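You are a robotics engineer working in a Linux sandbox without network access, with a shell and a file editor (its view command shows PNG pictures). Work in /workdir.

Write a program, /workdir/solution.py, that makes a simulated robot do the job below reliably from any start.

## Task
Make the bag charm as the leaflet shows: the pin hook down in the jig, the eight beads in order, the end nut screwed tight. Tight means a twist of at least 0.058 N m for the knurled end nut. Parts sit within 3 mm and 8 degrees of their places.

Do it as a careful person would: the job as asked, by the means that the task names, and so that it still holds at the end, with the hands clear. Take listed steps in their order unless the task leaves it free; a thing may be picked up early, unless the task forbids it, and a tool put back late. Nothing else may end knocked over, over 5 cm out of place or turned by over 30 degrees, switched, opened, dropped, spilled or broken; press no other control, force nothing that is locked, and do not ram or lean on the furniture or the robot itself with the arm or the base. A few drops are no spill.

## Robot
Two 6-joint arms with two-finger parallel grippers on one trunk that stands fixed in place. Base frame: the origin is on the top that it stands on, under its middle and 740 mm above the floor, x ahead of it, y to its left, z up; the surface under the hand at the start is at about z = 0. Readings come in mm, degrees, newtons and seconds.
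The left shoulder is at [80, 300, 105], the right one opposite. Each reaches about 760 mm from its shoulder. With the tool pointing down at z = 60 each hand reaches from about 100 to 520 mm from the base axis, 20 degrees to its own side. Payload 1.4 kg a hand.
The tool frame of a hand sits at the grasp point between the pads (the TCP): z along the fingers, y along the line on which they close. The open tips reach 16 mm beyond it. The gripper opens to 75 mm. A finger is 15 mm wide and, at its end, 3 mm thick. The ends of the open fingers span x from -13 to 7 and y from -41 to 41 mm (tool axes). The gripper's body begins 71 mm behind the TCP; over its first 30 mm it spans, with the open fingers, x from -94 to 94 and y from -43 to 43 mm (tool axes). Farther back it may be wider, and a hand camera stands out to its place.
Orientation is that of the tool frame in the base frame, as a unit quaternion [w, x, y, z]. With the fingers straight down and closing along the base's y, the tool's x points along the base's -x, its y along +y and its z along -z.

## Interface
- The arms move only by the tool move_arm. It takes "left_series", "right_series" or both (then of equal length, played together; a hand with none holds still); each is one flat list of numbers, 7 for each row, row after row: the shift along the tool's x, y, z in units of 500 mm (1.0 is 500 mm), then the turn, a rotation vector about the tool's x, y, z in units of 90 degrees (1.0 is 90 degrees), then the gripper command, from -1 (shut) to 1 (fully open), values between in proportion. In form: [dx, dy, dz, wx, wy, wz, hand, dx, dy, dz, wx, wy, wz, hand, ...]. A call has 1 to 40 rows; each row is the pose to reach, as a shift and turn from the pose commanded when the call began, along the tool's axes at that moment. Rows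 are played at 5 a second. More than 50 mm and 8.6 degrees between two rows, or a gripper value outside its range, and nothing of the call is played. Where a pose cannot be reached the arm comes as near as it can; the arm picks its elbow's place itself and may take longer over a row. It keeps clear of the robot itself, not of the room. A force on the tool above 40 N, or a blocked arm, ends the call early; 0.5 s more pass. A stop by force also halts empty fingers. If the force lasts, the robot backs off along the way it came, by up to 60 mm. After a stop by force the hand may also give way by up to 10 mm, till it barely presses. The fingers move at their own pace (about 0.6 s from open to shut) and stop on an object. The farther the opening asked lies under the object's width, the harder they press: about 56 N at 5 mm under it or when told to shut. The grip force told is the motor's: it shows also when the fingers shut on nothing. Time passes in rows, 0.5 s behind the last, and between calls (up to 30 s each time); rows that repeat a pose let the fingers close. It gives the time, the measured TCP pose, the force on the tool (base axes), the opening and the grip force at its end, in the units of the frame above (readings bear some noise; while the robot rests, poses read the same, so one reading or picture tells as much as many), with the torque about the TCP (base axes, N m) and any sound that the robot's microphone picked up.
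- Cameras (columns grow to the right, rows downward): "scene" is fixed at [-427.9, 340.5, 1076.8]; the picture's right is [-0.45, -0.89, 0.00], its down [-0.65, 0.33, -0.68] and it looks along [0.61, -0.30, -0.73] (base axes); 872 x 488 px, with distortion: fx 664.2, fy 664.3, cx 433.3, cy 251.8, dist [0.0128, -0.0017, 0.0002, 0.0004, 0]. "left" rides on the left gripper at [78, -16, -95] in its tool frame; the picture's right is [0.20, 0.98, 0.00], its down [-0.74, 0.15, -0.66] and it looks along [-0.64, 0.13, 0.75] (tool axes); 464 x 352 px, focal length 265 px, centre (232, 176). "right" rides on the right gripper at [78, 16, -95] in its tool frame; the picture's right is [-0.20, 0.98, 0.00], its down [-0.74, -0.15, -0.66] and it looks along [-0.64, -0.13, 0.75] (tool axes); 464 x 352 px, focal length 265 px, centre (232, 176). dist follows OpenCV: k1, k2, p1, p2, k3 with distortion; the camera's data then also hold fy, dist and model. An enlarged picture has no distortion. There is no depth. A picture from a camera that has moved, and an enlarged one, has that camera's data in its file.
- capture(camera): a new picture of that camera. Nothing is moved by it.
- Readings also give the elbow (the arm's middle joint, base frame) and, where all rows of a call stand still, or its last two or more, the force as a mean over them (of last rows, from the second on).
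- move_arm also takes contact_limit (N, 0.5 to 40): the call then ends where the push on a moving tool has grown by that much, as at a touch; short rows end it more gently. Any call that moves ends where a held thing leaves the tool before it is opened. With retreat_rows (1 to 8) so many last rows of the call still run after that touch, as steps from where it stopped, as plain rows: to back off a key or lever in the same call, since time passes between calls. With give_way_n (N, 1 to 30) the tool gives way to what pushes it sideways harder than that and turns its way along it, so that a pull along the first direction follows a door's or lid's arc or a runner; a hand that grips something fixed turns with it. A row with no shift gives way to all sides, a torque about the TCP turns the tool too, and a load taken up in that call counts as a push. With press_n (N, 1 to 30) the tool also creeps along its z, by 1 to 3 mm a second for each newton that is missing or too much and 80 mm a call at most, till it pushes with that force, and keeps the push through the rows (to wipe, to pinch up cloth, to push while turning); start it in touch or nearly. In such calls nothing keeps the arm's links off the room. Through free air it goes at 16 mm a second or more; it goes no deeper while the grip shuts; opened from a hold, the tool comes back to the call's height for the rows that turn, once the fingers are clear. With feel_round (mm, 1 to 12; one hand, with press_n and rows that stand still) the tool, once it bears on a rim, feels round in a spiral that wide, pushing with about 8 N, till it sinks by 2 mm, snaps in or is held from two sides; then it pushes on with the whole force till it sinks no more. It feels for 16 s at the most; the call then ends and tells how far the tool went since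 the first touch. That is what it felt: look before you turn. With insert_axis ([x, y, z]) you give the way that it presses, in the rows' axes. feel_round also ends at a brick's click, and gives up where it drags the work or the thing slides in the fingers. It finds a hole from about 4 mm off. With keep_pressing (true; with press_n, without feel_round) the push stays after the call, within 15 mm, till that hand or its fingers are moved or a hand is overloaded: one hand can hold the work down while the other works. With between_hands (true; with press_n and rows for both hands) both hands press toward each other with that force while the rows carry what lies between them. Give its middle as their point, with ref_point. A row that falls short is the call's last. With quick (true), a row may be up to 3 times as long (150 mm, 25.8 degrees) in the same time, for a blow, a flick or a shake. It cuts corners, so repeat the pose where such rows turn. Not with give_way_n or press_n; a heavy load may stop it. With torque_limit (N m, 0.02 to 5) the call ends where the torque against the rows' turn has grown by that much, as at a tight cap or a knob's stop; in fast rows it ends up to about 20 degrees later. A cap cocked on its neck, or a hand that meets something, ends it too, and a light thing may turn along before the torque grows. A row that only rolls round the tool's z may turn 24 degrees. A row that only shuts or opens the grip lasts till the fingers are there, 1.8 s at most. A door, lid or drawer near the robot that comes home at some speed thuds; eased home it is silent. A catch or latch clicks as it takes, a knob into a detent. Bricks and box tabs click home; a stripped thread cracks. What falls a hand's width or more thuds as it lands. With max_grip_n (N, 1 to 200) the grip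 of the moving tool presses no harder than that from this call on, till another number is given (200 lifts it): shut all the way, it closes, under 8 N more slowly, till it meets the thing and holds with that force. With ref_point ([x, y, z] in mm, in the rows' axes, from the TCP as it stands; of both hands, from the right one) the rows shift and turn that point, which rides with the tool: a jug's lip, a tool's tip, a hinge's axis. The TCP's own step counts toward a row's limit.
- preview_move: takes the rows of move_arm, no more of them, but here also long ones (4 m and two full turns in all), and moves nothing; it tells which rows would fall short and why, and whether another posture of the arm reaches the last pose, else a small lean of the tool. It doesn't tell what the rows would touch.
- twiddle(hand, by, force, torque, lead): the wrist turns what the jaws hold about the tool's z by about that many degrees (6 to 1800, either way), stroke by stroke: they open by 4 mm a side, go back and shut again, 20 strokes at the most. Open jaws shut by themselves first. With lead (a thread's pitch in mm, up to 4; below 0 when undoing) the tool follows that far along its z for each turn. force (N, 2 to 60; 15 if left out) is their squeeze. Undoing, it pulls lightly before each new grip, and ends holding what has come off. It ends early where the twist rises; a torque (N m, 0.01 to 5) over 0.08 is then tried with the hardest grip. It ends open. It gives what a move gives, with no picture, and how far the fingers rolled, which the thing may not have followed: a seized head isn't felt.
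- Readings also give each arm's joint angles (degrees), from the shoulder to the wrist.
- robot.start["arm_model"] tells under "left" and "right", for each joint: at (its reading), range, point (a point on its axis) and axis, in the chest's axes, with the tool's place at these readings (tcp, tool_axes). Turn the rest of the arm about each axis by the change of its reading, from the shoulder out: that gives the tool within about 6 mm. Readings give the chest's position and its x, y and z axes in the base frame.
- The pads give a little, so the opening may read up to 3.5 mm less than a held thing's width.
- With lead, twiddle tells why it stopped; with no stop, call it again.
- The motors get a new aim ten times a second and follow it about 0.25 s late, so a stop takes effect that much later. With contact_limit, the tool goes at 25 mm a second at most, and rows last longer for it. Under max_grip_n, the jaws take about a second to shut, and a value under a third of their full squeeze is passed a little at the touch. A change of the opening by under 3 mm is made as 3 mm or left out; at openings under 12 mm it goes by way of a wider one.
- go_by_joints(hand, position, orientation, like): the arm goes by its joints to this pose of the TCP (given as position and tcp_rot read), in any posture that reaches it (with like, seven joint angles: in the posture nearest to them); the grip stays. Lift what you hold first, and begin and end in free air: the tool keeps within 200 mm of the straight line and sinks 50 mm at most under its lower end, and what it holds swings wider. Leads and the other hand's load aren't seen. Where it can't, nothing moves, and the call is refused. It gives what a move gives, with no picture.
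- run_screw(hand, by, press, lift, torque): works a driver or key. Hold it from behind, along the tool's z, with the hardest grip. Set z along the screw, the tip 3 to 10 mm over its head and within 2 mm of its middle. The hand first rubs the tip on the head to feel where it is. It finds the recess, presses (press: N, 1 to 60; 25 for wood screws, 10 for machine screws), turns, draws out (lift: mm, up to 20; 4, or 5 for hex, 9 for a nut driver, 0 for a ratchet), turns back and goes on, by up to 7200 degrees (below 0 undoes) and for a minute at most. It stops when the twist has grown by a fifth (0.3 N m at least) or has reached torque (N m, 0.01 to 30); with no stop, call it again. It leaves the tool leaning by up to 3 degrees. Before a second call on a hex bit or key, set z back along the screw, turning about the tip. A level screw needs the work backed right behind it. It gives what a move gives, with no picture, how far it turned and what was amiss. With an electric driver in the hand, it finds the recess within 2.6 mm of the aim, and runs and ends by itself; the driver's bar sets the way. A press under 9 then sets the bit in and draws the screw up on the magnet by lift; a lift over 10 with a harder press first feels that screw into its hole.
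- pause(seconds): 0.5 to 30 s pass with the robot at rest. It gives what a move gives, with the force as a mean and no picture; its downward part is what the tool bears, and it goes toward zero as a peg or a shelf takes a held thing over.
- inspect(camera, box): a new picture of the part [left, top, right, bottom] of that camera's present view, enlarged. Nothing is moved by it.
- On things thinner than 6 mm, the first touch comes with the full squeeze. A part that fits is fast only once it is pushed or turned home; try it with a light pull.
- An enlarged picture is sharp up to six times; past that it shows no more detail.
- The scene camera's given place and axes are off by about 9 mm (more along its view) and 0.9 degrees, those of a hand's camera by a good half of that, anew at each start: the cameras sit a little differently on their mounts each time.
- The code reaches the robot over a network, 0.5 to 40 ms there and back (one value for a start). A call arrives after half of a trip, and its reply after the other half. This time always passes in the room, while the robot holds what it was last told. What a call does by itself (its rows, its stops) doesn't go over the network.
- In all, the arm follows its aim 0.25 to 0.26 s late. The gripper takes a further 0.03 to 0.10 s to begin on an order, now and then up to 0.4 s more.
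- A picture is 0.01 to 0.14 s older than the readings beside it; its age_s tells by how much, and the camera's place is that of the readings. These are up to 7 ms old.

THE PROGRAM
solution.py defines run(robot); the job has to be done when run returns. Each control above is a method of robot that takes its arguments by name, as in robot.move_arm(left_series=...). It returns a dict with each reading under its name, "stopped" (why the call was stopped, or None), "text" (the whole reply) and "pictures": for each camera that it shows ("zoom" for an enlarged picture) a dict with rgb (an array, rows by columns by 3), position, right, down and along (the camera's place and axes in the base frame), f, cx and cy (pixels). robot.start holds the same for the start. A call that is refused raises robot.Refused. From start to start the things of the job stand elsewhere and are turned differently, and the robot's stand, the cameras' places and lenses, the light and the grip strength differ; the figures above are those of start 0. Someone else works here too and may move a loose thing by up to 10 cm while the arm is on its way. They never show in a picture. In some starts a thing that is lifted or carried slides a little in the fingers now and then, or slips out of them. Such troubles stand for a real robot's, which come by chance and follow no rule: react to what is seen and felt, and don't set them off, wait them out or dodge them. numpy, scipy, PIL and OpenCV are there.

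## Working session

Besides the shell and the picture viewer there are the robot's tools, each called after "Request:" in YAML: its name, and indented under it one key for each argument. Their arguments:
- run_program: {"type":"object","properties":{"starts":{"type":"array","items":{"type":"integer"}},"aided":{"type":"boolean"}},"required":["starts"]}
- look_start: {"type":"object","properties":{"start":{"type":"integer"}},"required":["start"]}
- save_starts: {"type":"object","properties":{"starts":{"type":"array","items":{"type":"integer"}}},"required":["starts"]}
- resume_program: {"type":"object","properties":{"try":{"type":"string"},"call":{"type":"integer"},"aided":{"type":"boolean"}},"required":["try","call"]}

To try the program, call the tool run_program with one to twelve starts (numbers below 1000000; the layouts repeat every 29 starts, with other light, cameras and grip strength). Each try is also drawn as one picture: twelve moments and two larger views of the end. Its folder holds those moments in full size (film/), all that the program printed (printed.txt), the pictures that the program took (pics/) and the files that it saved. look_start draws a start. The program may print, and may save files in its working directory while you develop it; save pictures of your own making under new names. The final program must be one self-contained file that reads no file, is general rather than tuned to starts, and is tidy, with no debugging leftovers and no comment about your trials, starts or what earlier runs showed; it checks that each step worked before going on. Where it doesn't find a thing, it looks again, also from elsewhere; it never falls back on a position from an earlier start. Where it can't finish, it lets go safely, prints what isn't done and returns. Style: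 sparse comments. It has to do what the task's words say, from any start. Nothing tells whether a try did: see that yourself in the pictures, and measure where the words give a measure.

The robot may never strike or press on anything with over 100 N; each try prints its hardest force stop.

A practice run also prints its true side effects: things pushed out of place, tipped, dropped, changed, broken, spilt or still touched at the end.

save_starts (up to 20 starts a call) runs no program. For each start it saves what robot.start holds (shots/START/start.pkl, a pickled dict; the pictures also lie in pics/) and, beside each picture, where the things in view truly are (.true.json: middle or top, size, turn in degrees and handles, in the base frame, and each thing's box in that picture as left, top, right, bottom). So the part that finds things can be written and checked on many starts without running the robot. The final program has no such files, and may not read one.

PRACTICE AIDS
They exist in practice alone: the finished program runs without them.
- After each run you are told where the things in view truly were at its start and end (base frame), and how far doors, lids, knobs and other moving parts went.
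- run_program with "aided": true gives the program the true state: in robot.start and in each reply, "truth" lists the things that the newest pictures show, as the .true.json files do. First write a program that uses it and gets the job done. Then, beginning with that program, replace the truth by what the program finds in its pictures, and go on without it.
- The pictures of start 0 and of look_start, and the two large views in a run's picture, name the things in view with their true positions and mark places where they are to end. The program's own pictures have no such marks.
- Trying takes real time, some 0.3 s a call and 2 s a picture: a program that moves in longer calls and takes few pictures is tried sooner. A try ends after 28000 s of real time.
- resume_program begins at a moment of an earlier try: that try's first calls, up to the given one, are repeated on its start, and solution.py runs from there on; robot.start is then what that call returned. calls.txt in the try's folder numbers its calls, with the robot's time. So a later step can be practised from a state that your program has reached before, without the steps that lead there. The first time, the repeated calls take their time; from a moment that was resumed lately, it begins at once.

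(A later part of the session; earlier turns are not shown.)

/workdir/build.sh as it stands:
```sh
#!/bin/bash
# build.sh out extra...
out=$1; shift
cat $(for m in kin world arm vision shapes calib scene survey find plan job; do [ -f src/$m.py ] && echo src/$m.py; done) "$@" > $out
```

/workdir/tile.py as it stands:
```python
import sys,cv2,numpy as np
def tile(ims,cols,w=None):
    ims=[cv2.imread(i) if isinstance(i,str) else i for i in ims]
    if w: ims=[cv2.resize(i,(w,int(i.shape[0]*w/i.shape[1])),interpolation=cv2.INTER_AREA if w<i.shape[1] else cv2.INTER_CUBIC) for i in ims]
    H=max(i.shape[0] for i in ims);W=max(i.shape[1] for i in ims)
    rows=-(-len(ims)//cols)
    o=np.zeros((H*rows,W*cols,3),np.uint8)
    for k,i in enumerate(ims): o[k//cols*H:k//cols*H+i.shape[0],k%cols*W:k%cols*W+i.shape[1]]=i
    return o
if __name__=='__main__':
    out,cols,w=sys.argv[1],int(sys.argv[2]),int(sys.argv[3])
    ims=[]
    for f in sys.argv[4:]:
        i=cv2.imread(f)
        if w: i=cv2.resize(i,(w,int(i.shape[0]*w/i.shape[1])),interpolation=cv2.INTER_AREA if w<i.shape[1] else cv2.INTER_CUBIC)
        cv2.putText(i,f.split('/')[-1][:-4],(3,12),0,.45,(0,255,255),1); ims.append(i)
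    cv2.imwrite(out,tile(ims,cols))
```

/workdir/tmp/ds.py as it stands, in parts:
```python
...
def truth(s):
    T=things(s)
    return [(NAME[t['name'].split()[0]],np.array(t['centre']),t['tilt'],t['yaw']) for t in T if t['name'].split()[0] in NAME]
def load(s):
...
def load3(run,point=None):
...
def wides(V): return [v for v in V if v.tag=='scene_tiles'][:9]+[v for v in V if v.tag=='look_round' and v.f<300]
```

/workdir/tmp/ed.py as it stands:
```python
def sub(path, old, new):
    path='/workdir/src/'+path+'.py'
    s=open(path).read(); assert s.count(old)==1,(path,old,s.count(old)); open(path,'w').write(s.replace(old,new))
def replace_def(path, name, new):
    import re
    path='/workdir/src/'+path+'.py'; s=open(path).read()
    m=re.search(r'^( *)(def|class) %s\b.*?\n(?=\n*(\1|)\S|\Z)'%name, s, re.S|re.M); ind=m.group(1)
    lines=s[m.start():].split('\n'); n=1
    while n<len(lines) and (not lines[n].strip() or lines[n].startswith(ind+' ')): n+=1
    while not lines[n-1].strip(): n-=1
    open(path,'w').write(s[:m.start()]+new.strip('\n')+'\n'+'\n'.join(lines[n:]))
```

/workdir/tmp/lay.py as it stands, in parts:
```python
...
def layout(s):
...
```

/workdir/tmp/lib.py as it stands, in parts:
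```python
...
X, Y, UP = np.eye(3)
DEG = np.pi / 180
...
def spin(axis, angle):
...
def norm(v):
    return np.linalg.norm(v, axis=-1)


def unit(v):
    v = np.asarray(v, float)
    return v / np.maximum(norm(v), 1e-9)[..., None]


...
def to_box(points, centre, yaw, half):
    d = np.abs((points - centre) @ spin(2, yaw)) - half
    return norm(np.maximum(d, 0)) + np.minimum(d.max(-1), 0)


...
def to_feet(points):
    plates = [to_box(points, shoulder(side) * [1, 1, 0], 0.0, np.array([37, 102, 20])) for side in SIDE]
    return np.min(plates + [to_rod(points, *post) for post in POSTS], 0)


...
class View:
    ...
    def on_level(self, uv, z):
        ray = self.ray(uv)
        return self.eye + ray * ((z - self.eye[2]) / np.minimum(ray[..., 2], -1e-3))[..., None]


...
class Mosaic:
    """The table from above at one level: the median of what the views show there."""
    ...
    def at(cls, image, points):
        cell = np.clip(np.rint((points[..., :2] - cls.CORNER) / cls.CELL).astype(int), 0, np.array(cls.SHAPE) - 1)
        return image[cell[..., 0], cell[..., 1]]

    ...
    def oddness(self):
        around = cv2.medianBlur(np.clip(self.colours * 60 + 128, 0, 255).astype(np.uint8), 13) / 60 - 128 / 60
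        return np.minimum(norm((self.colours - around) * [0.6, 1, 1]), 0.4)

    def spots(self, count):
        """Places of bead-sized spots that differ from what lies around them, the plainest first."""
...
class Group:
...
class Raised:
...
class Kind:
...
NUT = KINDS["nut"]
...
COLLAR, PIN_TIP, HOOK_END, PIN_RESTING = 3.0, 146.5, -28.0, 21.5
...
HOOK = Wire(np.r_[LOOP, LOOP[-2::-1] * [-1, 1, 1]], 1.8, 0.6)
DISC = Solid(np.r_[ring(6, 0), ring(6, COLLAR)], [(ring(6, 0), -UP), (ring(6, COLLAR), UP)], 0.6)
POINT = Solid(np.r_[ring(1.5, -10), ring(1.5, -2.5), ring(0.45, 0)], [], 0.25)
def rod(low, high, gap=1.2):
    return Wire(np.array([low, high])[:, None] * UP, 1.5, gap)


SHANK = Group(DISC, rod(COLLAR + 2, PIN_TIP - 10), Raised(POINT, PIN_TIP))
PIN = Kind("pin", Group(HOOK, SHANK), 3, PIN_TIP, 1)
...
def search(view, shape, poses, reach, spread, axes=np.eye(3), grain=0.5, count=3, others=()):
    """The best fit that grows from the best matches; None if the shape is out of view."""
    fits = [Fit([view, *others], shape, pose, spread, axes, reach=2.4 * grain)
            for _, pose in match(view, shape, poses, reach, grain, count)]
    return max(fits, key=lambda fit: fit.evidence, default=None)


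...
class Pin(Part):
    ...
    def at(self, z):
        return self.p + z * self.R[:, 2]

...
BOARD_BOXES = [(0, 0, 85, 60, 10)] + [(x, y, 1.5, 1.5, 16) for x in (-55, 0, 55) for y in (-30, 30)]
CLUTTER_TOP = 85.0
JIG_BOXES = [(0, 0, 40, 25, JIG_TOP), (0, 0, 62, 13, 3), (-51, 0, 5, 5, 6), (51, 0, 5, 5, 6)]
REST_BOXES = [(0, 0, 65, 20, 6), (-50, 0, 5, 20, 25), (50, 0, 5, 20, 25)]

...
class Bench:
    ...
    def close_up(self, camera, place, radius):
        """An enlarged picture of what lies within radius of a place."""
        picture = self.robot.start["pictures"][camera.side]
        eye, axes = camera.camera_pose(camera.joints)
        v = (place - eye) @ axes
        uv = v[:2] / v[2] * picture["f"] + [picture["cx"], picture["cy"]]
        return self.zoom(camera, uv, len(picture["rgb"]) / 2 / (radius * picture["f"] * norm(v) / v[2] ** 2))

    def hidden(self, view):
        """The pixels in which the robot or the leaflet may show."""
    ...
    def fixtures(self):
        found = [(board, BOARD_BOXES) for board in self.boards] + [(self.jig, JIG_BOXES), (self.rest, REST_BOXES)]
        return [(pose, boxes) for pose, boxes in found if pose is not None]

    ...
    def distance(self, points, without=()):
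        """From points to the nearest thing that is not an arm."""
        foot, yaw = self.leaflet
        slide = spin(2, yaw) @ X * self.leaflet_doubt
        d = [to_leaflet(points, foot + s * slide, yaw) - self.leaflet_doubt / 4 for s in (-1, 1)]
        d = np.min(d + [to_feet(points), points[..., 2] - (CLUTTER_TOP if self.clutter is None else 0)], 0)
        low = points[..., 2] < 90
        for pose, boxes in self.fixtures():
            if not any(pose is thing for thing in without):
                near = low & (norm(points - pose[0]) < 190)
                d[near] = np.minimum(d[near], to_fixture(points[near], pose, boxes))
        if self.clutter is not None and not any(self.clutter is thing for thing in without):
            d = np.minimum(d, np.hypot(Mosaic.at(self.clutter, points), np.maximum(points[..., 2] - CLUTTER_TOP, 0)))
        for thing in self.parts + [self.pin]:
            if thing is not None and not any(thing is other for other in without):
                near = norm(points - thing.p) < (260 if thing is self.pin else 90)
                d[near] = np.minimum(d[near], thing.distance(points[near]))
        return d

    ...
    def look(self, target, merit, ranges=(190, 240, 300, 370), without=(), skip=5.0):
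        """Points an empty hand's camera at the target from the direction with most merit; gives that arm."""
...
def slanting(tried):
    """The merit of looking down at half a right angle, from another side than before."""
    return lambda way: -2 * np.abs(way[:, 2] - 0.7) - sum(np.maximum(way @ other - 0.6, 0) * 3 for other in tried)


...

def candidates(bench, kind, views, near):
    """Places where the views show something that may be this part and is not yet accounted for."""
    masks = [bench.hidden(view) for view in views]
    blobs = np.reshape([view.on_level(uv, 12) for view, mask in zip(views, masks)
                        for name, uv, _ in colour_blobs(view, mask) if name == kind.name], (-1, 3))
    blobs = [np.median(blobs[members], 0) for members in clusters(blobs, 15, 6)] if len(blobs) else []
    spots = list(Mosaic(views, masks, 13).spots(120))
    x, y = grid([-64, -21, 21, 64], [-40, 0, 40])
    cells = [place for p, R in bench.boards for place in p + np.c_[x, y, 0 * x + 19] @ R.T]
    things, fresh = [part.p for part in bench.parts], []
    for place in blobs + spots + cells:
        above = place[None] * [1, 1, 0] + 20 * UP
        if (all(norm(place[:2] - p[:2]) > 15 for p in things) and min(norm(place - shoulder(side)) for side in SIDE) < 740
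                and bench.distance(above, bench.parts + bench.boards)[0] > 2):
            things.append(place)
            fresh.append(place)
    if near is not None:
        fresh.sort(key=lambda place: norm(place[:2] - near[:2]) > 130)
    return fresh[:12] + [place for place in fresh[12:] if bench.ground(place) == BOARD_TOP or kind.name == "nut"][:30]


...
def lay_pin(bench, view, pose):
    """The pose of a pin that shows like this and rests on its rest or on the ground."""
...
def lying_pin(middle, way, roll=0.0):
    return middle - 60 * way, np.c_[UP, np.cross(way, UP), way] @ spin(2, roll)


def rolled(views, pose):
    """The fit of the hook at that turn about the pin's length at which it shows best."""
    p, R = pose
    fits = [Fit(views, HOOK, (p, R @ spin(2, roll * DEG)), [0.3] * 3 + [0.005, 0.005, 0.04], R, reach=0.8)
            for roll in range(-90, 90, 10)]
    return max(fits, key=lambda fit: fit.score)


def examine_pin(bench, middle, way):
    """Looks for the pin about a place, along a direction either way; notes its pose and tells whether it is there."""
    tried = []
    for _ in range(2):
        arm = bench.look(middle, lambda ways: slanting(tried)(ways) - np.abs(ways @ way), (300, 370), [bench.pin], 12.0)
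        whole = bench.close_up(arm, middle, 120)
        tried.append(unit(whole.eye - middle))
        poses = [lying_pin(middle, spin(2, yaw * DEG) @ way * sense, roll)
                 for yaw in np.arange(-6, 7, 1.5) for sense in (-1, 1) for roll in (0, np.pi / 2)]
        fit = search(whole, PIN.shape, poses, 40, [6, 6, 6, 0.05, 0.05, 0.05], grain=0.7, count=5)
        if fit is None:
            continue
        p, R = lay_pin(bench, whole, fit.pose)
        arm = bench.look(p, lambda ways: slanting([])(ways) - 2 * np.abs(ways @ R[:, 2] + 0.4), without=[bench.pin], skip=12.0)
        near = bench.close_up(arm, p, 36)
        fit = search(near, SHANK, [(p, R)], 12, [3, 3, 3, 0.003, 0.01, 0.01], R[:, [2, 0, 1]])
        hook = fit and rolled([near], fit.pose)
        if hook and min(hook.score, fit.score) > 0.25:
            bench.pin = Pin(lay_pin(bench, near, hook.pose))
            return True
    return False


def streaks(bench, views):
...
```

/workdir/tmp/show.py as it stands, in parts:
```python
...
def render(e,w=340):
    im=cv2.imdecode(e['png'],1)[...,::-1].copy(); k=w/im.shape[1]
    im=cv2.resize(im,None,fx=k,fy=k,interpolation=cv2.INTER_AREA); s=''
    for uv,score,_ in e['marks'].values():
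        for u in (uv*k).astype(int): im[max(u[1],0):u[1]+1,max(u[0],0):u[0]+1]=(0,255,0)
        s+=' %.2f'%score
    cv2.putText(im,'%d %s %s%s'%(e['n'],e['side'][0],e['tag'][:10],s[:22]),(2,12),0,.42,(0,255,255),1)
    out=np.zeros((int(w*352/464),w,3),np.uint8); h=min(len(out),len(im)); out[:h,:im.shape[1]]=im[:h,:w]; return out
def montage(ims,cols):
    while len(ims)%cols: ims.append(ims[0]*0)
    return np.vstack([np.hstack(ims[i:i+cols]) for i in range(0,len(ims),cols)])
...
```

View /workdir/tmp/o.png

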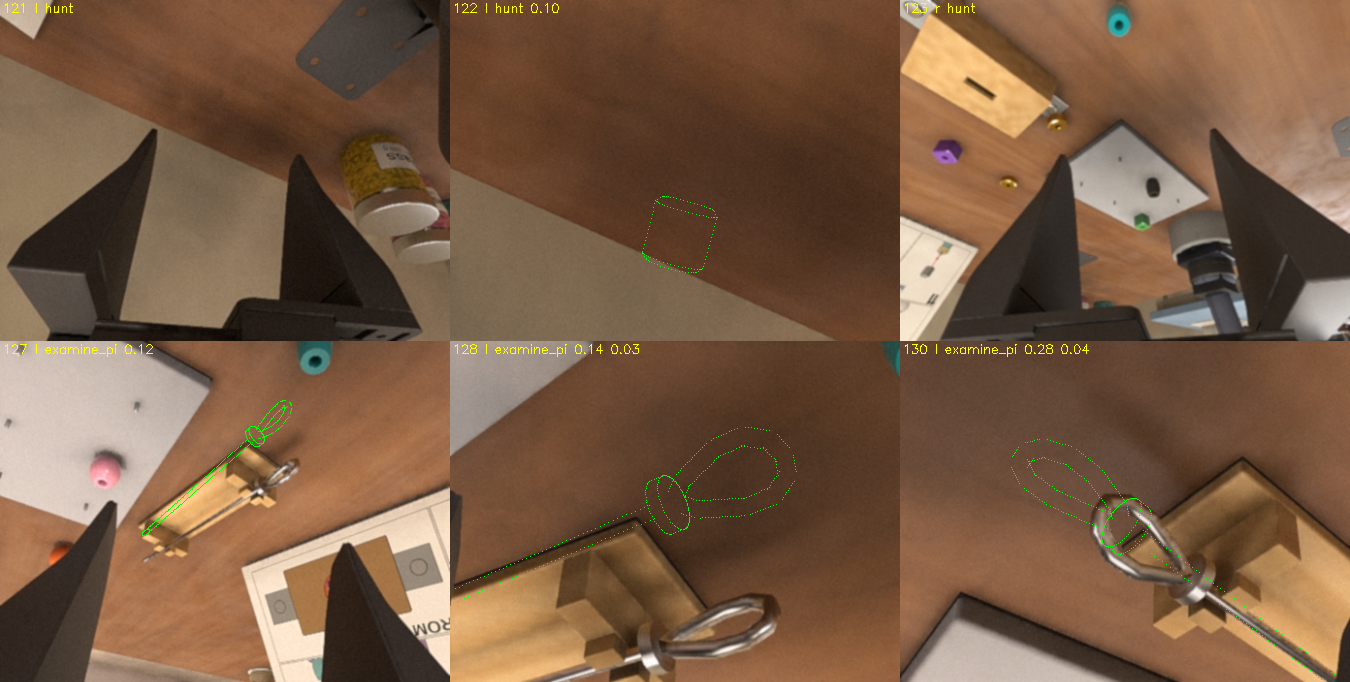

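```bash
cd /workdir/tmp; export OMP_NUM_THREADS=1; python - <<'E'
import cv2,numpy as np
ims=[cv2.resize(cv2.imread(f'/workdir/shots/{s}/pics/000_scene.png'),(654,366)) for s in (0,24)]
from show import *
L=pickle.load(open('/workdir/runs/025_start11/log.pkl','rb'))['log']
G=[e for e in L if e['side']=='left' and e['f']<300]
print([(e['n'],np.degrees(e['joints']).round().tolist()) for e in G[:10]])
r=[render(e,327) for e in (G[0],G[1],G[-3],G[7])]
cv2.imwrite('o.png',np.vstack([np.hstack(ims),np.hstack(r)]))
E
grep -n "def load3" -A14 ds.py
```

```text
[(10, [-15.0, -15.0, 102.0, 81.0, 0.0, 0.0]), (13, [-54.0, -15.0, 101.0, 81.0, 1.0, 0.0]), (22, [-94.0, -22.0, 105.0, 81.0, 4.0, 10.0]), (26, [-85.0, -5.0, 100.0, 76.0, -12.0, -54.0]), (33, [-62.0, 8.0, 83.0, 74.0, 17.0, 46.0]), (38, [-51.0, 14.0, 72.0, 66.0, -4.0, -9.0]), (40, [-20.0, -1.0, 105.0, 63.0, 22.0, 57.0]), (46, [-6.0, -23.0, 112.0, 71.0, -4.0, -10.0]), (121, [61.0, -29.0, 129.0, 74.0, -8.0, -51.0]), (131, [-12.0, 20.0, 77.0, 67.0, 12.0, 34.0])]
86:def load3(run,point=None):
87-    D=pickle.load(open(glob.glob('/workdir/runs/'+run.replace('_','_start'))[0]+'/log.pkl','rb'))
88-    b=Bench(types.SimpleNamespace(start=D['start'])); cams={c.side:c for c in b.cameras}; V=[]
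89-    restore(b,D['state'] if point is None else [s for n,s in D['points'] if n==point][-1])
90-    for e in D['log']:
91-        v=View.__new__(View); v.camera=cams[e['side']]; v.table=e['table']; v.rgb=cv2.imdecode(e['png'],1); v.f=e['f']; v.centre=e['centre']; v.size=np.array(v.rgb.shape[1::-1]); v.joints=e['joints']; v.fields={}
92-        v.hands=[(cams[s],q,o) for s,q,o in e['hands']]; v.update(); v.e=e; v.tag=e['tag']; V.append(v)
93-    b.D=D
94-    return b,V
95-def wides(V): return [v for v in V if v.tag=='scene_tiles'][:9]+[v for v in V if v.tag=='look_round' and v.f<300]
```

View /workdir/tmp/o.png

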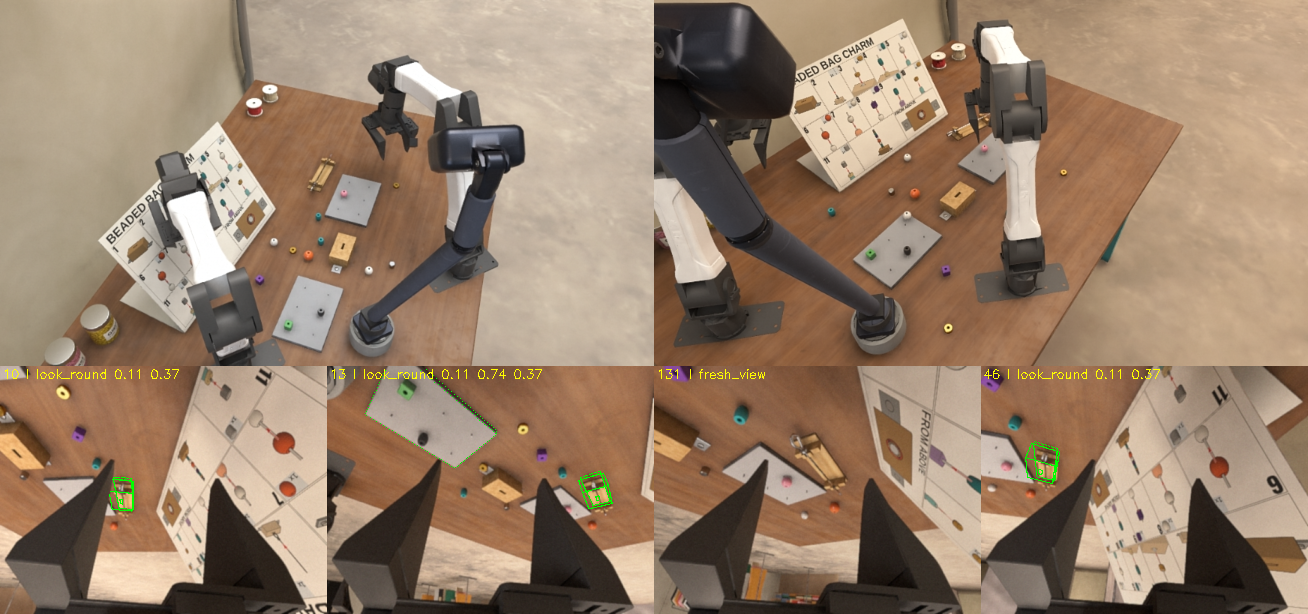

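```bash
cd /workdir; export OMP_NUM_THREADS=1 OPENBLAS_NUM_THREADS=1; PYTHONPATH=tmp python - <<'E'
from ed import *
sub('scene','CLUTTER_TOP = 85.0\n','CLUTTER_TOP = 85.0\nWALL = 535.0        # how far behind the jig the wall runs, on the leaflet\'s side\n')
sub('scene','''        low = points[..., 2] < 90
''','''        if self.jig is not None:
            centre, R = self.jig
            d = np.minimum(d, WALL - (points - centre) @ R[:, 1] * np.sign((foot - centre) @ R[:, 1]))
        low = points[..., 2] < 90
''')
E
./build.sh tmp/lib.py; cd tmp; cat > t53.py <<'E'
from ds import *
b,V=load3('025_11','take_stock0'); W=wides(V)
print(len(W)); b.views=W
C=candidates(b,NUT,W,None); print(np.array(C).round().astype(int)[:,:2].tolist())
print([(v.e['n'],v.camera.side[0],v.on_level(v.size/2,10)[:2].round().astype(int).tolist(),[round(m[1],2) for m in v.e['marks'].values()]) for v in V if v.tag=='hunt' and v.f>700])
masks=[b.hidden(v) for v in W]; M=Mosaic(W,masks,13)
im=np.clip(M.oddness()*300,0,255).astype(np.uint8); cv2.imwrite('o.png',cv2.resize(im,None,fx=1.5,fy=1.5)); print(im.shape)
E
python t53.py; grep -n "class Mosaic" -A78 ../src/vision.py
```

```text
27
[[105, 482], [-212, 415], [240, -48], [80, 62], [438, -80], [238, 65], [622, -48], [80, -48], [-128, 425], [620, 65], [-215, -178], [458, -48], [498, 138], [455, 65], [-148, 135], [295, -25], [-148, 52], [-125, 88], [-122, 30], [608, 95], [-142, -172], [-105, 55], [-152, 438], [595, 122], [-18, -258], [-45, 218], [448, -18], [508, 105], [445, 5], [42, -188], [692, -145], [-168, 185], [88, 192], [745, -110], [398, 10], [-108, 12], [-55, 508], [-90, 28], [518, 140], [-200, 88], [85, -188], [162, 395]]
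[(89, 's', [105, 483], [np.float64(0.16)]), (90, 's', [-137, 395], [np.float64(0.31)]), (91, 's', [240, -47], [np.float64(0.38)]), (92, 's', [80, 63], [np.float64(0.37)]), (93, 's', [438, -80], [np.float64(0.4)]), (94, 's', [237, 66], [np.float64(0.36)]), (95, 's', [623, -47], [np.float64(0.34)]), (96, 's', [80, -47], [np.float64(0.36)]), (97, 's', [-127, 425], [np.float64(0.15)]), (98, 's', [621, 66], [np.float64(0.31)]), (99, 's', [458, -47], [np.float64(0.36)]), (100, 's', [498, 138], [np.float64(0.31)]), (101, 's', [455, 66], [np.float64(0.34)]), (102, 's', [-147, 136], [np.float64(0.04)]), (103, 's', [295, -25], [np.float64(0.48)]), (104, 's', [608, 96], [np.float64(0.29)]), (105, 's', [-132, 432], [np.float64(0.18)]), (106, 's', [596, 123], [np.float64(0.3)]), (107, 's', [-45, 218], [np.float64(0.05)]), (108, 's', [448, -17], [np.float64(0.36)]), (109, 's', [508, 106], [np.float64(0.25)]), (110, 's', [445, 6], [np.float64(0.28)]), (111, 's', [42, -187], [np.float64(0.14)]), (112, 's', [693, -145], [np.float64(0.03)]), (113, 's', [-8, 516], [np.float64(0.07)]), (114, 's', [-167, 186], [np.float64(0.04)]), (115, 's', [87, 193], [np.float64(0.14)]), (116, 's', [745, -109], [np.float64(0.02)]), (117, 's', [-30, 522], [np.float64(0.15)]), (118, 's', [398, 11], [np.float64(0.33)]), (119, 's', [-54, 508], [np.float64(0.17)]), (120, 's', [518, 141], [np.float64(0.31)]), (122, 'l', [103, 485], [np.float64(0.1)]), (124, 'r', [237, -46], [np.float64(0.16)]), (125, 'r', [74, 67], [np.float64(0.29)]), (126, 'r', [293, -22], [np.float64(0.3)])]
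(420, 560)
213:class Mosaic:
214-    """The table from above at one level: the median of what the views show there."""
215-
216-    CELL, CORNER, SHAPE = 2.5, np.array([-250, -700]), (420, 560)
217-
218-    @classmethod
219-    def at(cls, image, points):
220-        cell = np.clip(np.rint((points[..., :2] - cls.CORNER) / cls.CELL).astype(int), 0, np.array(cls.SHAPE) - 1)
221-        return image[cell[..., 0], cell[..., 1]]
222-
223-    def __init__(self, views, masks, level):
224-        flat = np.dstack(np.indices(self.SHAPE)) * self.CELL + self.CORNER
225-        self.places = np.dstack([flat, np.full(self.SHAPE, level)]).astype(np.float32)
226-        layers = np.full(self.places.shape + (len(views),), 9999, np.int16)
227-        count, self.bare = np.zeros(self.SHAPE, int), np.zeros(self.SHAPE, bool)
228-        for number, (view, mask) in enumerate(zip(views, masks)):
229-            local = (self.places - view.eye.astype(np.float32)) @ view.axes.astype(np.float32)
230-            uv = local[..., :2] / np.maximum(local[..., 2:], 1) * np.float32(view.f) + view.centre.astype(np.float32)
231-            seen = view.inside(uv, 2) & (local[..., 2] > 50) & (view.eye[2] - level > 0.45 * norm(local))
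232-            seen[seen] = ~mask[tuple(uv[seen].astype(int).T[::-1])]
233-            if seen.any():
234-                colours = sample(view.colours(), uv[seen])
235-                layers[seen, :, number] = 1000 * colours
236-                self.bare[seen] |= is_tint(colours, "table", 0.14) & (colours[:, 0] > -0.9)
237-                count += seen
238-        layers.sort()
239-        middle = sum(np.take_along_axis(layers, np.maximum(count - k, 0)[..., None, None] // 2, -1)[..., 0] for k in (0, 1))
240-        self.seen = count > 0
241-        self.colours = np.where(self.seen[..., None], middle / 2000, 0).astype(np.float32)
242-
243-    def rectangles(self, likeness, half, count):
244-        """The best places and yaws of rectangles filled with likeness and bare around, with scores."""
245-        span = int((norm(half) + 14) / self.CELL)
246-        offsets = np.stack(np.meshgrid(*[np.arange(-span, span + 1) * self.CELL] * 2, [0], indexing="ij"), -1)[:, :, 0]
247-        best, yaws = np.zeros((2,) + self.SHAPE)
248-        for yaw in np.arange(0, 180, 4) * DEG:
249-            beyond = (np.abs(offsets @ spin(2, yaw))[..., :2] - half).max(-1)
250-            inner, outer = beyond < 0, (beyond > 2) & (beyond < 14)
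251-            score = cv2.filter2D(likeness.astype(np.float32), -1, inner / inner.sum() - outer / outer.sum())
252-            yaws[score > best] = yaw
253-            best = np.maximum(best, score)
254-        found = []
255-        for _ in range(count):
256-            at = np.unravel_index(best.argmax(), best.shape)
257-            yaw = yaws[at]
258-            found.append((best[at], (self.places[at] * [1.0, 1, 0], spin(2, yaw))))
259-            best[to_box(self.places, self.places[at], yaw, np.r_[half, 1]) < half[1]] = -1
260-        return found
261-
262-    def oddness(self):
263-        around = cv2.medianBlur(np.clip(self.colours * 60 + 128, 0, 255).astype(np.uint8), 13) / 60 - 128 / 60
264-        return np.minimum(norm((self.colours - around) * [0.6, 1, 1]), 0.4)
265-
266-    def spots(self, count):
267-        """Places of bead-sized spots that differ from what lies around them, the plainest first."""
268-        odd = cv2.GaussianBlur(self.oddness(), (0, 0), 1.3)
269-        odd = (odd - 0.8 * cv2.blur(odd, (13, 13))) * cv2.erode(self.seen.astype(np.uint8), np.ones((7, 7)))
270-        peaks = np.argwhere((odd == cv2.dilate(odd, np.ones((7, 7)))) & (odd > 0.03))
271-        peaks = peaks[np.argsort(-odd[tuple(peaks.T)])[:count]]
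272-        return self.places[tuple(peaks.T)].astype(float)
```

```bash
cd /workdir; sed -n '160,256p' src/shapes.py; grep -h "examine_pin(" runs/0{13,17,22,25}_start*/out.txt | awk '{print $NF}' | sort | uniq -c
```

```text
HOOK = Wire(np.r_[LOOP, LOOP[-2::-1] * [-1, 1, 1]], 1.8, 0.6)
DISC = Solid(np.r_[ring(6, 0), ring(6, COLLAR)], [(ring(6, 0), -UP), (ring(6, COLLAR), UP)], 0.6)
POINT = Solid(np.r_[ring(1.5, -10), ring(1.5, -2.5), ring(0.45, 0)], [], 0.25)


def rod(low, high, gap=1.2):
    return Wire(np.array([low, high])[:, None] * UP, 1.5, gap)


SHANK = Group(DISC, rod(COLLAR + 2, PIN_TIP - 10), Raised(POINT, PIN_TIP))
PIN = Kind("pin", Group(HOOK, SHANK), 3, PIN_TIP, 1)
FINGER = np.array([(-0.2, -2, -0.9), (-11, -2, -0.9), (0.5, -2, -14), (-22.5, -2, -14), (0, -0.1, 0), (0, 1, 0),
                   (-0.1, 1.2, -0.9), (1, 2.8, -14), (-21, 2.8, -14), (-11, 1.2, -0.9)])


def behind_fingers(eye, points, pose, opening):
    """Which points the fingers or body of a hand at this pose hide from the eye."""
    p, R = pose
    eye, points = (eye - p) @ R, (points - p) @ R
    hidden = np.zeros(len(points), bool)
    for sign, out in itertools.product((-1, 1), (0.4, 2, 5, 9, 14, 20)):
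        share = (sign * (opening / 2 + out) - eye[1]) / (points[:, 1] - eye[1] + 1e-9)
        x, _, z = (eye + share[:, None] * (points - eye)).T
        thick = np.interp(z, [-60, -8, 16], [30, 6, 3])
        hidden |= ((share > 0) & (share < 1) & (z < 17) & (z > -70) & (out < thick)
                   & (x < 7.5 - 0.06 * z) & (x > np.interp(z, [-60, -30, 17], [-70, -41, -5])))
    share = (-62 - eye[2]) / (points[:, 2] - eye[2] + 1e-9)
    x, y, _ = (eye + share[:, None] * (points - eye)).T
    return hidden | ((share > 0) & (share < 1) & (x < 14) & (x > -95) & (np.abs(y) < 50))


def seen_edges(view, shape, pose):
    """World points of a shape's visible edges, their picture positions and normals there."""
    p, R = pose
    points, directions = shape.edges((view.eye - p) @ R)
    points, directions = p + points @ R.T, directions @ R.T
    uv = view.project(points)
    along = unit(view.project(points + 0.1 * directions) - uv)
    keep = view.inside(uv, 3) & ~view.covered(points)
    return points[keep], uv[keep], along[keep] @ [[0, 1], [-1, 0]], keep.mean()


def edge_field(view, shrink):
    """Edge direction as a doubled-angle vector of up to unit length, at a lower resolution."""
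    if shrink not in view.fields:
        image = view.rgb.astype(np.float32)
        if shrink > 1:
            image = cv2.resize(image, None, fx=1 / shrink, fy=1 / shrink, interpolation=cv2.INTER_AREA)
        image = cv2.GaussianBlur(image, (0, 0), 0.8 if shrink > 1 else 1.1)
        light = image.mean(2, keepdims=True) + 30
        dx, dy = (cv2.Sobel(image, -1, *order) / (8 * light) for order in ((1, 0), (0, 1)))
        xx, yy, xy = (dx * dx).sum(2), (dy * dy).sum(2), (dx * dy).sum(2)
        view.fields[shrink] = np.stack([xx - yy, 2 * xy], -1) / (xx + yy + 0.035 ** 2)[..., None]
    return view.fields[shrink]


def doubled(normals):
    return np.c_[normals[:, 0] ** 2 - normals[:, 1] ** 2, 2 * normals[:, 0] * normals[:, 1]]


def match(view, shape, poses, reach, grain=0.5, count=3):
    """The best of these poses, each slid across the view by up to reach; grain is mm a cell."""
    scale = view.f / view.depth(poses[0][0])
    shrink = max(1, int(round(grain * scale)))
    r = int(np.ceil(reach * scale / shrink))
    field = np.pad(edge_field(view, shrink), ((r, r + 1), (r, r + 1), (0, 0)))
    windows = np.lib.stride_tricks.sliding_window_view(field, (2 * r + 1, 2 * r + 1), (0, 1))
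    found = []
    for p, R in poses:
        _, uv, normals, _ = seen_edges(view, shape, (p, R))
        if len(uv) < 12:
            continue
        column, row = (uv / shrink).astype(int).T
        scores = np.einsum("nc,ncij->ij", doubled(normals).astype(np.float32), windows[row, column]) / (len(uv) + 25)
        i, j = np.unravel_index(scores.argmax(), scores.shape)
        ray = view.ray(view.project(p) + shrink * np.array([j - r, i - r]))
        found.append((float(scores[i, j]), (view.eye + ray * norm(p - view.eye), R)))
    return sorted(found, key=lambda f: -f[0])[:count]


def edge_offsets(view, uv, normals, reach):
    """How far along each normal the likeliest edge lies, and how clear it is (0 to 1)."""
    if "smooth" not in view.fields:
        view.fields["smooth"] = cv2.GaussianBlur(view.rgb.astype(np.float32), (0, 0), 0.7)
    step = max(0.5, reach / 12)
    steps = np.arange(-int(reach / step) - 2, int(reach / step) + 3) * step
    across = normals @ [[0, 1], [-1, 0]]
    at = uv[:, None, None] + steps[:, None, None] * normals[:, None, None] + np.array([[-1.5], [0], [1.5]]) * across[:, None, None]
    profile = sample(view.fields["smooth"], at).mean(2)
    slope = norm(profile[:, 2:] - profile[:, :-2]) / (2 * step) / (profile.mean((1, 2))[:, None] + 30)
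    before, middle, after = slope[:, :-2], slope[:, 1:-1], slope[:, 2:]
    clear = middle ** 2 / (middle ** 2 + 0.03 ** 2) * ((middle >= before) & (middle > after))
    pick = (clear * middle ** 0.3 * np.exp(-(steps[2:-2] / reach) ** 2)).argmax(1)
    a, b, c = (v[np.arange(len(uv)), pick] for v in (before, middle, after))
    return steps[2:-2][pick] + step * np.clip(0.5 * (a - c) / (a - 2 * b + c - 1e-9), -0.5, 0.5), clear[np.arange(len(uv)), pick]


      2 False
     47 True
```

```bash
cd /workdir/tmp; export OMP_NUM_THREADS=1 OPENBLAS_NUM_THREADS=1; cat > t54.py <<'E'
from lay import *
SPARSE=Group(HOOK,DISC,rod(COLLAR+2,PIN_TIP-10,4.0),Raised(POINT,PIN_TIP))
for run in ['025_11','025_0','025_3','025_5','025_15','025_19','022_9','022_0','022_3','022_5','022_15']:
    s=int(run.split('_')[1]); true=layout(s)[0].pin
    b,V=load3(run,'take_stock0'); out=[]
    for v in [v for v in V if v.tag=='examine_pin' and v.f<600][:3 if s==11 else 1]:
        middle,way=b.rest[0]+PIN_RESTING*UP,b.rest[1][:,0]
        for shape,rolls,grain,count in ((PIN.shape,(0,90),.7,5),(SPARSE,(0,90),.7,5),(SPARSE,(0,45,90,135),.7,8),(SPARSE,(0,45,90,135),1.0,8)):
            poses=[lying_pin(middle,spin(2,yaw*DEG)@way*sense,roll*DEG) for yaw in np.arange(-6,7,1.5) for sense in (-1,1) for roll in rolls]
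            t=time.time(); fit=search(v,shape,poses,40,[6,6,6,.05,.05,.05],grain=grain,count=count)
            p,R=lay_pin(b,v,fit.pose); out.append('%4.0f/%.2f'%(norm(p-true.p),fit.score))
        out.append('%.1fs|'%(time.time()-t))
    print(run,' '.join(out),flush=True)
E
python t54.py
```

```text
025_11   29/0.12    3/0.33   59/0.39   41/0.38 1.4s|   23/0.27  218/0.22   33/0.34  218/0.23 1.5s|   33/0.10    2/0.24   51/0.34   52/0.33 1.6s|
025_0    3/0.37    4/0.33    4/0.33    4/0.33 3.1s|
025_3    6/0.41    6/0.36    6/0.36    6/0.35 3.0s|
025_5    2/0.35    2/0.29  117/0.43  117/0.43 2.7s|
025_15    4/0.49    4/0.40    3/0.41    3/0.41 3.0s|
025_19    1/0.52    1/0.46  103/0.50  103/0.50 2.4s|
022_9    2/0.45    2/0.34    4/0.42    4/0.41 3.0s|
022_0    5/0.41    6/0.37    6/0.37    6/0.37 2.7s|
022_3    5/0.38    5/0.30    5/0.30    5/0.34 3.2s|
022_5    2/0.38    2/0.31  110/0.35  110/0.37 2.5s|
022_15    3/0.50    2/0.43    2/0.43    2/0.41 3.1s|
```

```bash
cd /workdir/tmp; export OMP_NUM_THREADS=1 OPENBLAS_NUM_THREADS=1; cat > t54.py <<'E'
from lay import *
HEAD=Group(HOOK,DISC,rod(COLLAR+2,45,0.8))
for run in ['025_11','025_0','025_3','025_5','025_15','025_19','022_9','022_0','022_5']:
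    s=int(run.split('_')[1]); true=layout(s)[0].pin
    b,V=load3(run,'take_stock0'); out=[]
    for v in [v for v in V if v.tag=='examine_pin'][:6 if s==11 else 2]:
        middle,way=b.rest[0]+PIN_RESTING*UP,b.rest[1][:,0]; way=way*np.sign(way@true.R[:,2])
        out.append('f%d'%v.f)
        for sense in (1,-1):
            poses=[lying_pin(middle,way*sense,roll*DEG) for roll in range(0,180,30)]
            if sense==-1 and v.f>600: poses=[lying_pin(middle-120*way,-way,roll*DEG) for roll in range(0,180,30)]
            t=time.time(); fit=search(v,HEAD,poses,30,[6,6,6,.05,.05,.05],count=4)
            if fit: p,R=lay_pin(b,v,fit.pose); out.append('%3.0f/%.2f/e%.0f'%(norm(p-true.p),fit.score,fit.evidence))
        out.append('|')
    print(run,' '.join(out),flush=True)
E
python t54.py
```

```text
025_11 f430   5/0.36/e27  60/0.61/e138 | f906   3/0.35/e22  20/0.27/e-13 | f429  11/0.32/e7  57/0.56/e117 | f901   2/0.43/e57  17/0.25/e-21 | f430   3/0.38/e36  61/0.60/e131 | f909 |
025_0 f432   4/0.40/e46  98/0.39/e35 | f911   4/0.40/e43  18/0.34/e17 |
025_3 f429   6/0.40/e42 103/0.45/e56 | f909   4/0.41/e49  17/0.34/e18 |
025_5 f432   1/0.38/e30 104/0.39/e36 | f911   2/0.28/e-7  15/0.25/e-24 |
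025_15 f430   3/0.47/e76 124/0.43/e48 | f913   5/0.33/e12  18/0.33/e13 |
025_19 f431   1/0.52/e82 103/0.41/e41 | f913   2/0.44/e61  16/0.31/e5 |
022_9 f430   3/0.45/e53 124/0.35/e24 | f913   1/0.46/e72  15/0.37/e32 |
022_0 f430  37/0.58/e126 102/0.66/e136 | f891   5/0.37/e29  17/0.33/e15 |
022_5 f432   6/0.33/e10  98/0.40/e39 | f910   2/0.40/e46  13/0.31/e4 |
```

```bash
cd /workdir; export OMP_NUM_THREADS=1 OPENBLAS_NUM_THREADS=1; PYTHONPATH=tmp python - <<'E'
from ed import *
sub('shapes','PIN = Kind("pin"','PIN_ENDS = Group(HOOK, DISC, rod(COLLAR + 2, PIN_TIP - 10, 4.0), Raised(POINT, PIN_TIP))\nPIN = Kind("pin"')
replace_def('find','examine_pin','''def examine_pin(bench, middle, way):
    """Looks for the pin about a place, along a direction either way; notes its pose and tells whether it is there."""
    tried = []
    poses = [lying_pin(middle, spin(2, yaw * DEG) @ way * sense, roll)
             for yaw in np.arange(-6, 7, 1.5) for sense in (-1, 1) for roll in (0, np.pi / 2)]
    for _ in range(2):
        arm = bench.look(middle, lambda ways: slanting(tried)(ways) - np.abs(ways @ way), (300, 370), [bench.pin], 12.0)
        whole = bench.close_up(arm, middle, 120)
        tried.append(unit(whole.eye - middle))
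        fits = [search(whole, shape, poses, 40, [6, 6, 6, 0.05, 0.05, 0.05], grain=0.7, count=5) for shape in (PIN.shape, PIN_ENDS)]
        if None in fits:
            continue
        p, R = lay_pin(bench, whole, max(fits, key=lambda fit: fit.score).pose)
        arm = bench.look(p, lambda ways: slanting([])(ways) - 2 * np.abs(ways @ R[:, 2] + 0.4), without=[bench.pin], skip=12.0)
        near = bench.close_up(arm, p, 40)
        for reach in (12, 28):
            fit = search(near, SHANK, [(p, R)], reach, [3, 3, 3, 0.003, 0.01, 0.01], R[:, [2, 0, 1]])
            hook = fit and rolled([near], fit.pose)
            if hook and min(hook.score, fit.score) > 0.25 and abs(hook.R[:, 1] @ unit(near.eye - p)) > 0.2:
                bench.pin = Pin(lay_pin(bench, near, hook.pose))
                return True
    return False
''')
sub('find','''    spots = list(Mosaic(views, masks, 13).spots(120))
''','''    spots = sorted(Mosaic(views, masks, 13).spots(120), key=lambda spot: on_an_edge(bench, spot))
''')
sub('find','def candidates(','''def on_an_edge(bench, place):
    """Whether a place is on the outline of a fixture or of the clutter, where spots show that are no parts."""
    outlines = [to_box((place - p) @ R, 0, 0.0, np.array([*boxes[0][2:4], 999])) for (p, R), boxes in bench.fixtures()]
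    return np.abs(outlines).min() < 7 or Mosaic.at(bench.clutter, place) < 20 or to_feet(place) < 8


def candidates(''')
E
./build.sh tmp/lib.py; cd tmp; cat > t53.py <<'E'
from ds import *
for run in ('025_11','025_15','025_5','025_0'):
    b,V=load3(run,'take_stock0'); W=wides(V); nut=[c for k,c,_,_ in truth(int(run[4:])) if k=='nut'][0]
    if run=='025_11': print([(p.kind.name,p.p.round().tolist()) for p in b.parts])
    b.parts=[p for p in b.parts if p.kind is not NUT]
    C=np.array(candidates(b,NUT,W,None)); print(run,norm(C[:,:2]-nut[:2]).argmin(),C.round().astype(int)[:8,:2].tolist())
E
python t53.py; cd ..; awk '/STEP start_nut/{f=1} f' runs/025_start15/out.txt | grep -v " go \|spot_held\|park(" | sed 's/ z\[[^]]*\]//g' | cut -c1-190 | head -62
```

```text
[('teal', [408.0, 98.0, 10.0]), ('teal', [312.0, -109.0, 10.0]), ('purple', [338.0, 95.0, 9.0]), ('orange', [694.0, 43.0, 12.0]), ('pink', [541.0, 39.0, 19.0]), ('green', [104.0, 38.0, 18.0]), ('white', [693.0, -60.0, 19.0]), ('white', [5.0, -91.0, 9.0]), ('gold', [269.0, 105.0, 4.0]), ('gold', [286.0, -12.0, 14.0]), ('black', [160.0, -22.0, 20.0])]
025_11 2 [[105, 482], [-212, 415], [438, -80], [-128, 425], [-215, -178], [498, 138], [-148, 135], [295, -25]]
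025_15 0 [[162, -92], [-10, 145], [715, 512], [-10, -150], [-5, -132], [695, 525], [-2, 125], [162, 462]]
025_5 0 [[182, 62], [-15, 215], [382, 405], [120, 255], [622, -425], [265, 45], [390, 668], [702, -432]]
025_0 0 [[142, -145], [158, 330], [320, 560], [382, -625], [368, -595], [190, -15], [440, 62], [430, 75]]
 752 c543 STEP start_nut
 840 c611   hunt(nut [29] None 5) -> None
 846 c616    TEXT move_arm left hand out of reach, approached as far as the arm can: row 7 (row 7: the arm would meet the other arm; short by 11.0 mm and 2.0 degrees)
 846 c616  find_part(nut None) TROUBLE the arm fell short of a pose
 846 c616 MISHAP start_nut the arm fell short of a pose
 846 c616 STEP traced
 846 c616   let_go() -> None
 856 c621    stance(1.80) -> ([280.8 149.6  35. ],arr)
 856 c621   straighten() -> False
 856 c621  recover() -> None
 857 c622 TRUTH charm [280 150  93] y90 t0 | purple [280 149 133] y-89 t0
 857 c622 checkpoint traced9
 857 c622 STEP start_nut
 968 c686   hunt(nut [29] None 5) -> None
 975 c691    TEXT move_arm left hand out of reach, approached as far as the arm can: row 10 (row 10: the arm would meet the other arm; short by 28.0 mm and 5.0 degrees)
 975 c691  find_part(nut None) TROUBLE the arm fell short of a pose
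 975 c691 MISHAP start_nut the arm fell short of a pose
 975 c691 STEP traced
 975 c691   let_go() -> None
 985 c696    stance(1.80) -> ([280.95 149.57  34.99],arr)
 985 c696   straighten() -> False
 985 c696  recover() -> None
 987 c697 TRUTH charm [280 150  93] y90 t0 | purple [280 149 133] y-89 t0
 987 c697 checkpoint traced9
 987 c697 STEP start_nut
1089 c761   hunt(nut [29] None 5) -> None
1248 c874   hunt(nut [23] None 5) -> None
1397 c993   hunt(nut [36] None 5) -> None
1397 c993  find_part(nut None) TROUBLE a nut part was not found
1397 c993 MISHAP start_nut a nut part was not found
1397 c993 STEP traced
1397 c993   let_go() -> None
1405 c998    stance(1.80) -> ([280.62 149.81  35.  ],arr)
1405 c998   straighten() -> False
1405 c998  recover() -> None
1407 c999 TRUTH charm [280 150  93] y90 t0 | purple [280 149 133] y-89 t0
1407 c999 checkpoint traced9
1407 c999 STEP start_nut
1504 c1063   hunt(nut [29] None 5) -> None
1659 c1178   hunt(nut [23] None 5) -> None
1827 c1306   hunt(nut [43] None 5) -> None
1827 c1306  find_part(nut None) TROUBLE a nut part was not found
1827 c1306 MISHAP start_nut a nut part was not found
1827 c1306 STEP traced
1827 c1306   let_go() -> None
1836 c1311    stance(1.80) -> ([281.15 149.47  34.84],arr)
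1836 c1311   straighten() -> False
1836 c1311  recover() -> None
1838 c1312 TRUTH charm [280 150  93] y90 t0 | purple [280 149 133] y-89 t0
1838 c1312 checkpoint traced9
1838 c1312 STEP start_nut
1939 c1376   hunt(nut [29] None 5) -> None
2093 c1493   hunt(nut [23] None 5) -> None
2214 c1592   hunt(nut [36] None 5) -> nut@[162.7 -93.2   7.5]
2214 c1592  find_part(nut None) -> nut@[162.7 -93.2   7.5]
2219 c1596  examine(nut@[162.7 -93.2   7.5]) -> True
2220 c1596  plan(nut@[163.4 -92.3   7.5]) -> grasp(left hp[-0.5  0.  11. ] axis[-1.  0. -0.] open31)
2227 c1599   refit(nut@[163.4 -92.3   7.5] (v1110)) -> None
2230 c1603   refit(nut@[161.8 -94.4   7.5] (v1110,v1111)) -> None
2233 c1607       shut left 25 -> 14.1
2235 c1608  take(grasp(left hp[-0.5  0.  11. ] axis[-1.  0. -0.] open31)) -> None
2241 c1609  carry(grasp(left hp[-0.8  0.2 11. ] axis[-1. -0.  0.] open31)) -> (arr,[281.34 149.46 180.19])
```

```bash
cd /workdir; export OMP_NUM_THREADS=1 OPENBLAS_NUM_THREADS=1; awk '/c1592/{f=1} f' runs/025_start15/out.txt | grep -v "park(" | sed 's/grasp([^)]*)//' | cut -c1-175 | head -52; cd tmp; python - <<'E'
from ds import *
from show import *
b,V=load3('025_15','take_stock0')
S=[v for v in V if v.tag in('hunt','examine','find_hole') and v.f>500 and norm(v.on_level(v.size/2,10)[:2]-[163,-93])<14]
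print([v.e['n'] for v in S])
S=S[:6]+S[-4:]
cv2.imwrite('o.png',montage([render(v.e,276) for v in S],5))
E
```

```text
2214 c1592   hunt(nut [36] None 5) -> nut@[162.7 -93.2   7.5] z[0.67 0.74 0.  ]
2214 c1592  find_part(nut None) -> nut@[162.7 -93.2   7.5] z[0.67 0.74 0.  ]
2219 c1596  examine(nut@[162.7 -93.2   7.5] z[0.67 0.74 0.  ]) -> True
2220 c1596  plan(nut@[163.4 -92.3   7.5] z[-0.67 -0.74 -0.  ]) -> 
2227 c1599   refit(nut@[163.4 -92.3   7.5] z[-0.67 -0.74 -0.  ] (v1110)) -> None
2229 c1602       go left [162.  -93.9  33.5] err [ 0.7  0.1 -1.9] F [-0.1, -1.2, -1.7] open 31.2
2230 c1603   refit(nut@[161.8 -94.4   7.5] z[-0.68 -0.74 -0.  ] (v1110,v1111)) -> None
2232 c1606       go left [162.4 -93.4  20.2] err [ 0.1  0.3 -0. ] F [-0.5, 3.0, -1.4] open 31.2
2233 c1607       shut left 25 -> 14.1
2235 c1608  take() -> None
2241 c1609  carry() -> (arr,[281.34 149.46 180.19])
2244 c1612       go left [270.4 150.2 198.7] err [ 0.4 -0.2 -0.4] F [-0.4, -0.9, -1.8] open 14.1
2245 c1613    spot_held(v1112  ([281.71 149.22 199.09],arr) True) -> fit([280.2 150.3 199.5] z[ 0.03 -0.03  1.  ] s0.50 e32 sh0.85)
2250 c1615    spot_held(v1113  ([280.23 150.3  199.48],arr) False) -> None
2254 c1617    spot_held(v1114  ([280.23 150.3  199.48],arr) False) -> fit([280.2 150.4 200.3] z[ 0.02 -0.    1.  ] s0.50 e16 sh0.42)
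2254 c1617   measure( [281.34 149.46 183.99] 30 (,([281.34 149.46 179.99],arr))) -> ([280.83 150.36 200.02],arr)
2255 c1618       go left [271.3 149.1 197.6] err [-0.1  0.2  0.6] F [0.9, 0.1, 0.4] open 14.1
2256 c1619    spot_held(v1115  ([281.23 149.68 200.11],arr) True) -> fit([280.8 149.8 199.6] z[ 0.01 -0.    1.  ] s0.49 e30 sh0.85)
2256 c1620    spot_held(v1116  ([280.83 149.82 199.6 ],arr) False) -> fit([280.8 149.9 200.3] z[-0.    0.03  1.  ] s0.39 e7 sh0.38)
2260 c1622    spot_held(v1117  ([280.83 149.82 199.6 ],arr) False) -> None
2262 c1624    spot_held(v1118  ([280.83 149.82 199.6 ],arr) False) -> None
2268 c1626    spot_held(v1119  ([280.83 149.82 199.6 ],arr) False) -> fit([281.1 150.4 199.5] z[-0.04  0.03  1.  ] s0.49 e22 sh0.63)
2268 c1626   measure( [281.34 149.46 183.99] 30 (,([281.34 149.46 179.99],arr))) -> ([280.86 149.91 199.59],arr)
2269 c1627       go left [271.6 148.8 198.2] err [ 0.1  0.3 -0.1] F [0.1, -0.5, 0.5] open 14.1
2270 c1628    spot_held(v1120  ([281.39 149.72 199.39],arr) True) -> fit([280.9 149.3 199.1] z[ 0.02 -0.04  1.  ] s0.49 e30 sh0.87)
2271 c1629    spot_held(v1121  ([280.91 149.34 199.09],arr) False) -> None
2276 c1631    spot_held(v1122  ([280.91 149.34 199.09],arr) False) -> None
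2280 c1633    spot_held(v1123  ([280.91 149.34 199.09],arr) False) -> fit([281.2 149.4 199.9] z[ 0.   -0.01  1.  ] s0.52 e19 sh0.43)
2280 c1633   measure( [281.34 149.46 183.99] 30 (,([281.34 149.46 179.99],arr))) -> ([281.63 149.39 199.73],arr)
2280 c1633  align( [281.34 149.46 199.49] arr [281.34 149.46 183.99] 30 (,([281.34 149.46 179.99],arr))) -> arr
2283 c1636       go left [271.4 149.1 190.8] err [ 0.4 -0.2 -1. ] F [0.4, -0.3, 1.0] open 14.1
2284 c1637    spot_held(v1124  ([281.7  149.25 191.44],arr) True) -> fit([281.2 149.9 190.5] z[ 0.02 -0.    1.  ] s0.49 e31 sh0.87)
2287 c1639    spot_held(v1125  ([281.23 149.9  190.52],arr) False) -> None
2291 c1641    spot_held(v1126  ([281.23 149.9  190.52],arr) False) -> fit([282.2 149.6 191.2] z[-0.03  0.03  1.  ] s0.59 e23 sh0.56)
2292 c1641   measure( [281.34 149.46 183.99] 30 (,([281.34 149.46 179.99],arr))) -> ([282.08 149.97 191.24],arr)
2294 c1643       go left [271.  148.4 191.1] err [-0.1  0.4  0.1] F [-0.3, -0.7, -1.5] open 14.1
2294 c1644    spot_held(v1127  ([281.29 149.88 192.59],arr) True) -> fit([280.4 149.3 192.4] z[ 0.02 -0.01  1.  ] s0.48 e30 sh0.89)
2295 c1645    spot_held(v1128  ([280.41 149.29 192.37],arr) False) -> fit([280.5 149.4 192.9] z[-0.01 -0.    1.  ] s0.56 e19 sh0.49)
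2295 c1645   measure( [281.34 149.46 183.99] 30 (,([281.34 149.46 179.99],arr))) -> ([280.87 149.27 192.81],arr)
2295 c1645  align( [281.34 149.46 192.49] arr [281.34 149.46 183.99] 30 (,([281.34 149.46 179.99],arr))) -> arr
2297 c1646       go left [271.4 149.1 183.6] err [-0.6 -0.1  0.8] F [0.7, 0.9, 0.6] open 14.1
2300 c1647       go left [271.4 149.1 180.6] err [ 0.1 -0.7 -0.6] F [-0.7, 1.1, 1.0] open 14.1
2300 c1647  lower( ([281.34 149.46 185.19],[281.34 149.46 182.19]) arr 2.00) -> True
2300 c1648  nut_gap(left 4.20) -> None
2310 c1650       go left [271.4 149.1 197.9] err [-0.2  0.3 -0. ] F [0.2, -0.7, 0.0] open 14.1
2348 c1659   measure( [281.34 149.46 183.99] 30 (,([281.34 149.46 179.99],arr))) TROUBLE the held nut part was not seen from two sides
2348 c1659  align( [281.34 149.46 199.49] arr [281.34 149.46 183.99] 30 (,([281.34 149.46 179.99],arr))) TROUBLE the held nut part was not seen from two sides
2348 c1659 MISHAP start_nut the held nut part was not seen from two sides
2349 c1659 STEP traced
2356 c1660    handy_way(left [417.08 170.03   0.  ] nut@[162.1 -93.8   9.2] z[-0.68 -0.74 -0.  ]) -> ([ 0.94 -0.34 -0.  ],1.00)
2356 c1660    handy_way(right [125.99  74.23   0.  ] nut@[162.1 -93.8   9.2] z[-0.68 -0.74 -0.  ]) -> ([ 0.17  0.98 -0.  ],1.00)
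2383 c1661     carry() -> (arr,[417.08 170.03   9.08])
[137, 317, 383, 446, 523, 618, 683, 760, 858, 924, 1003, 1107, 1108, 1109]
```

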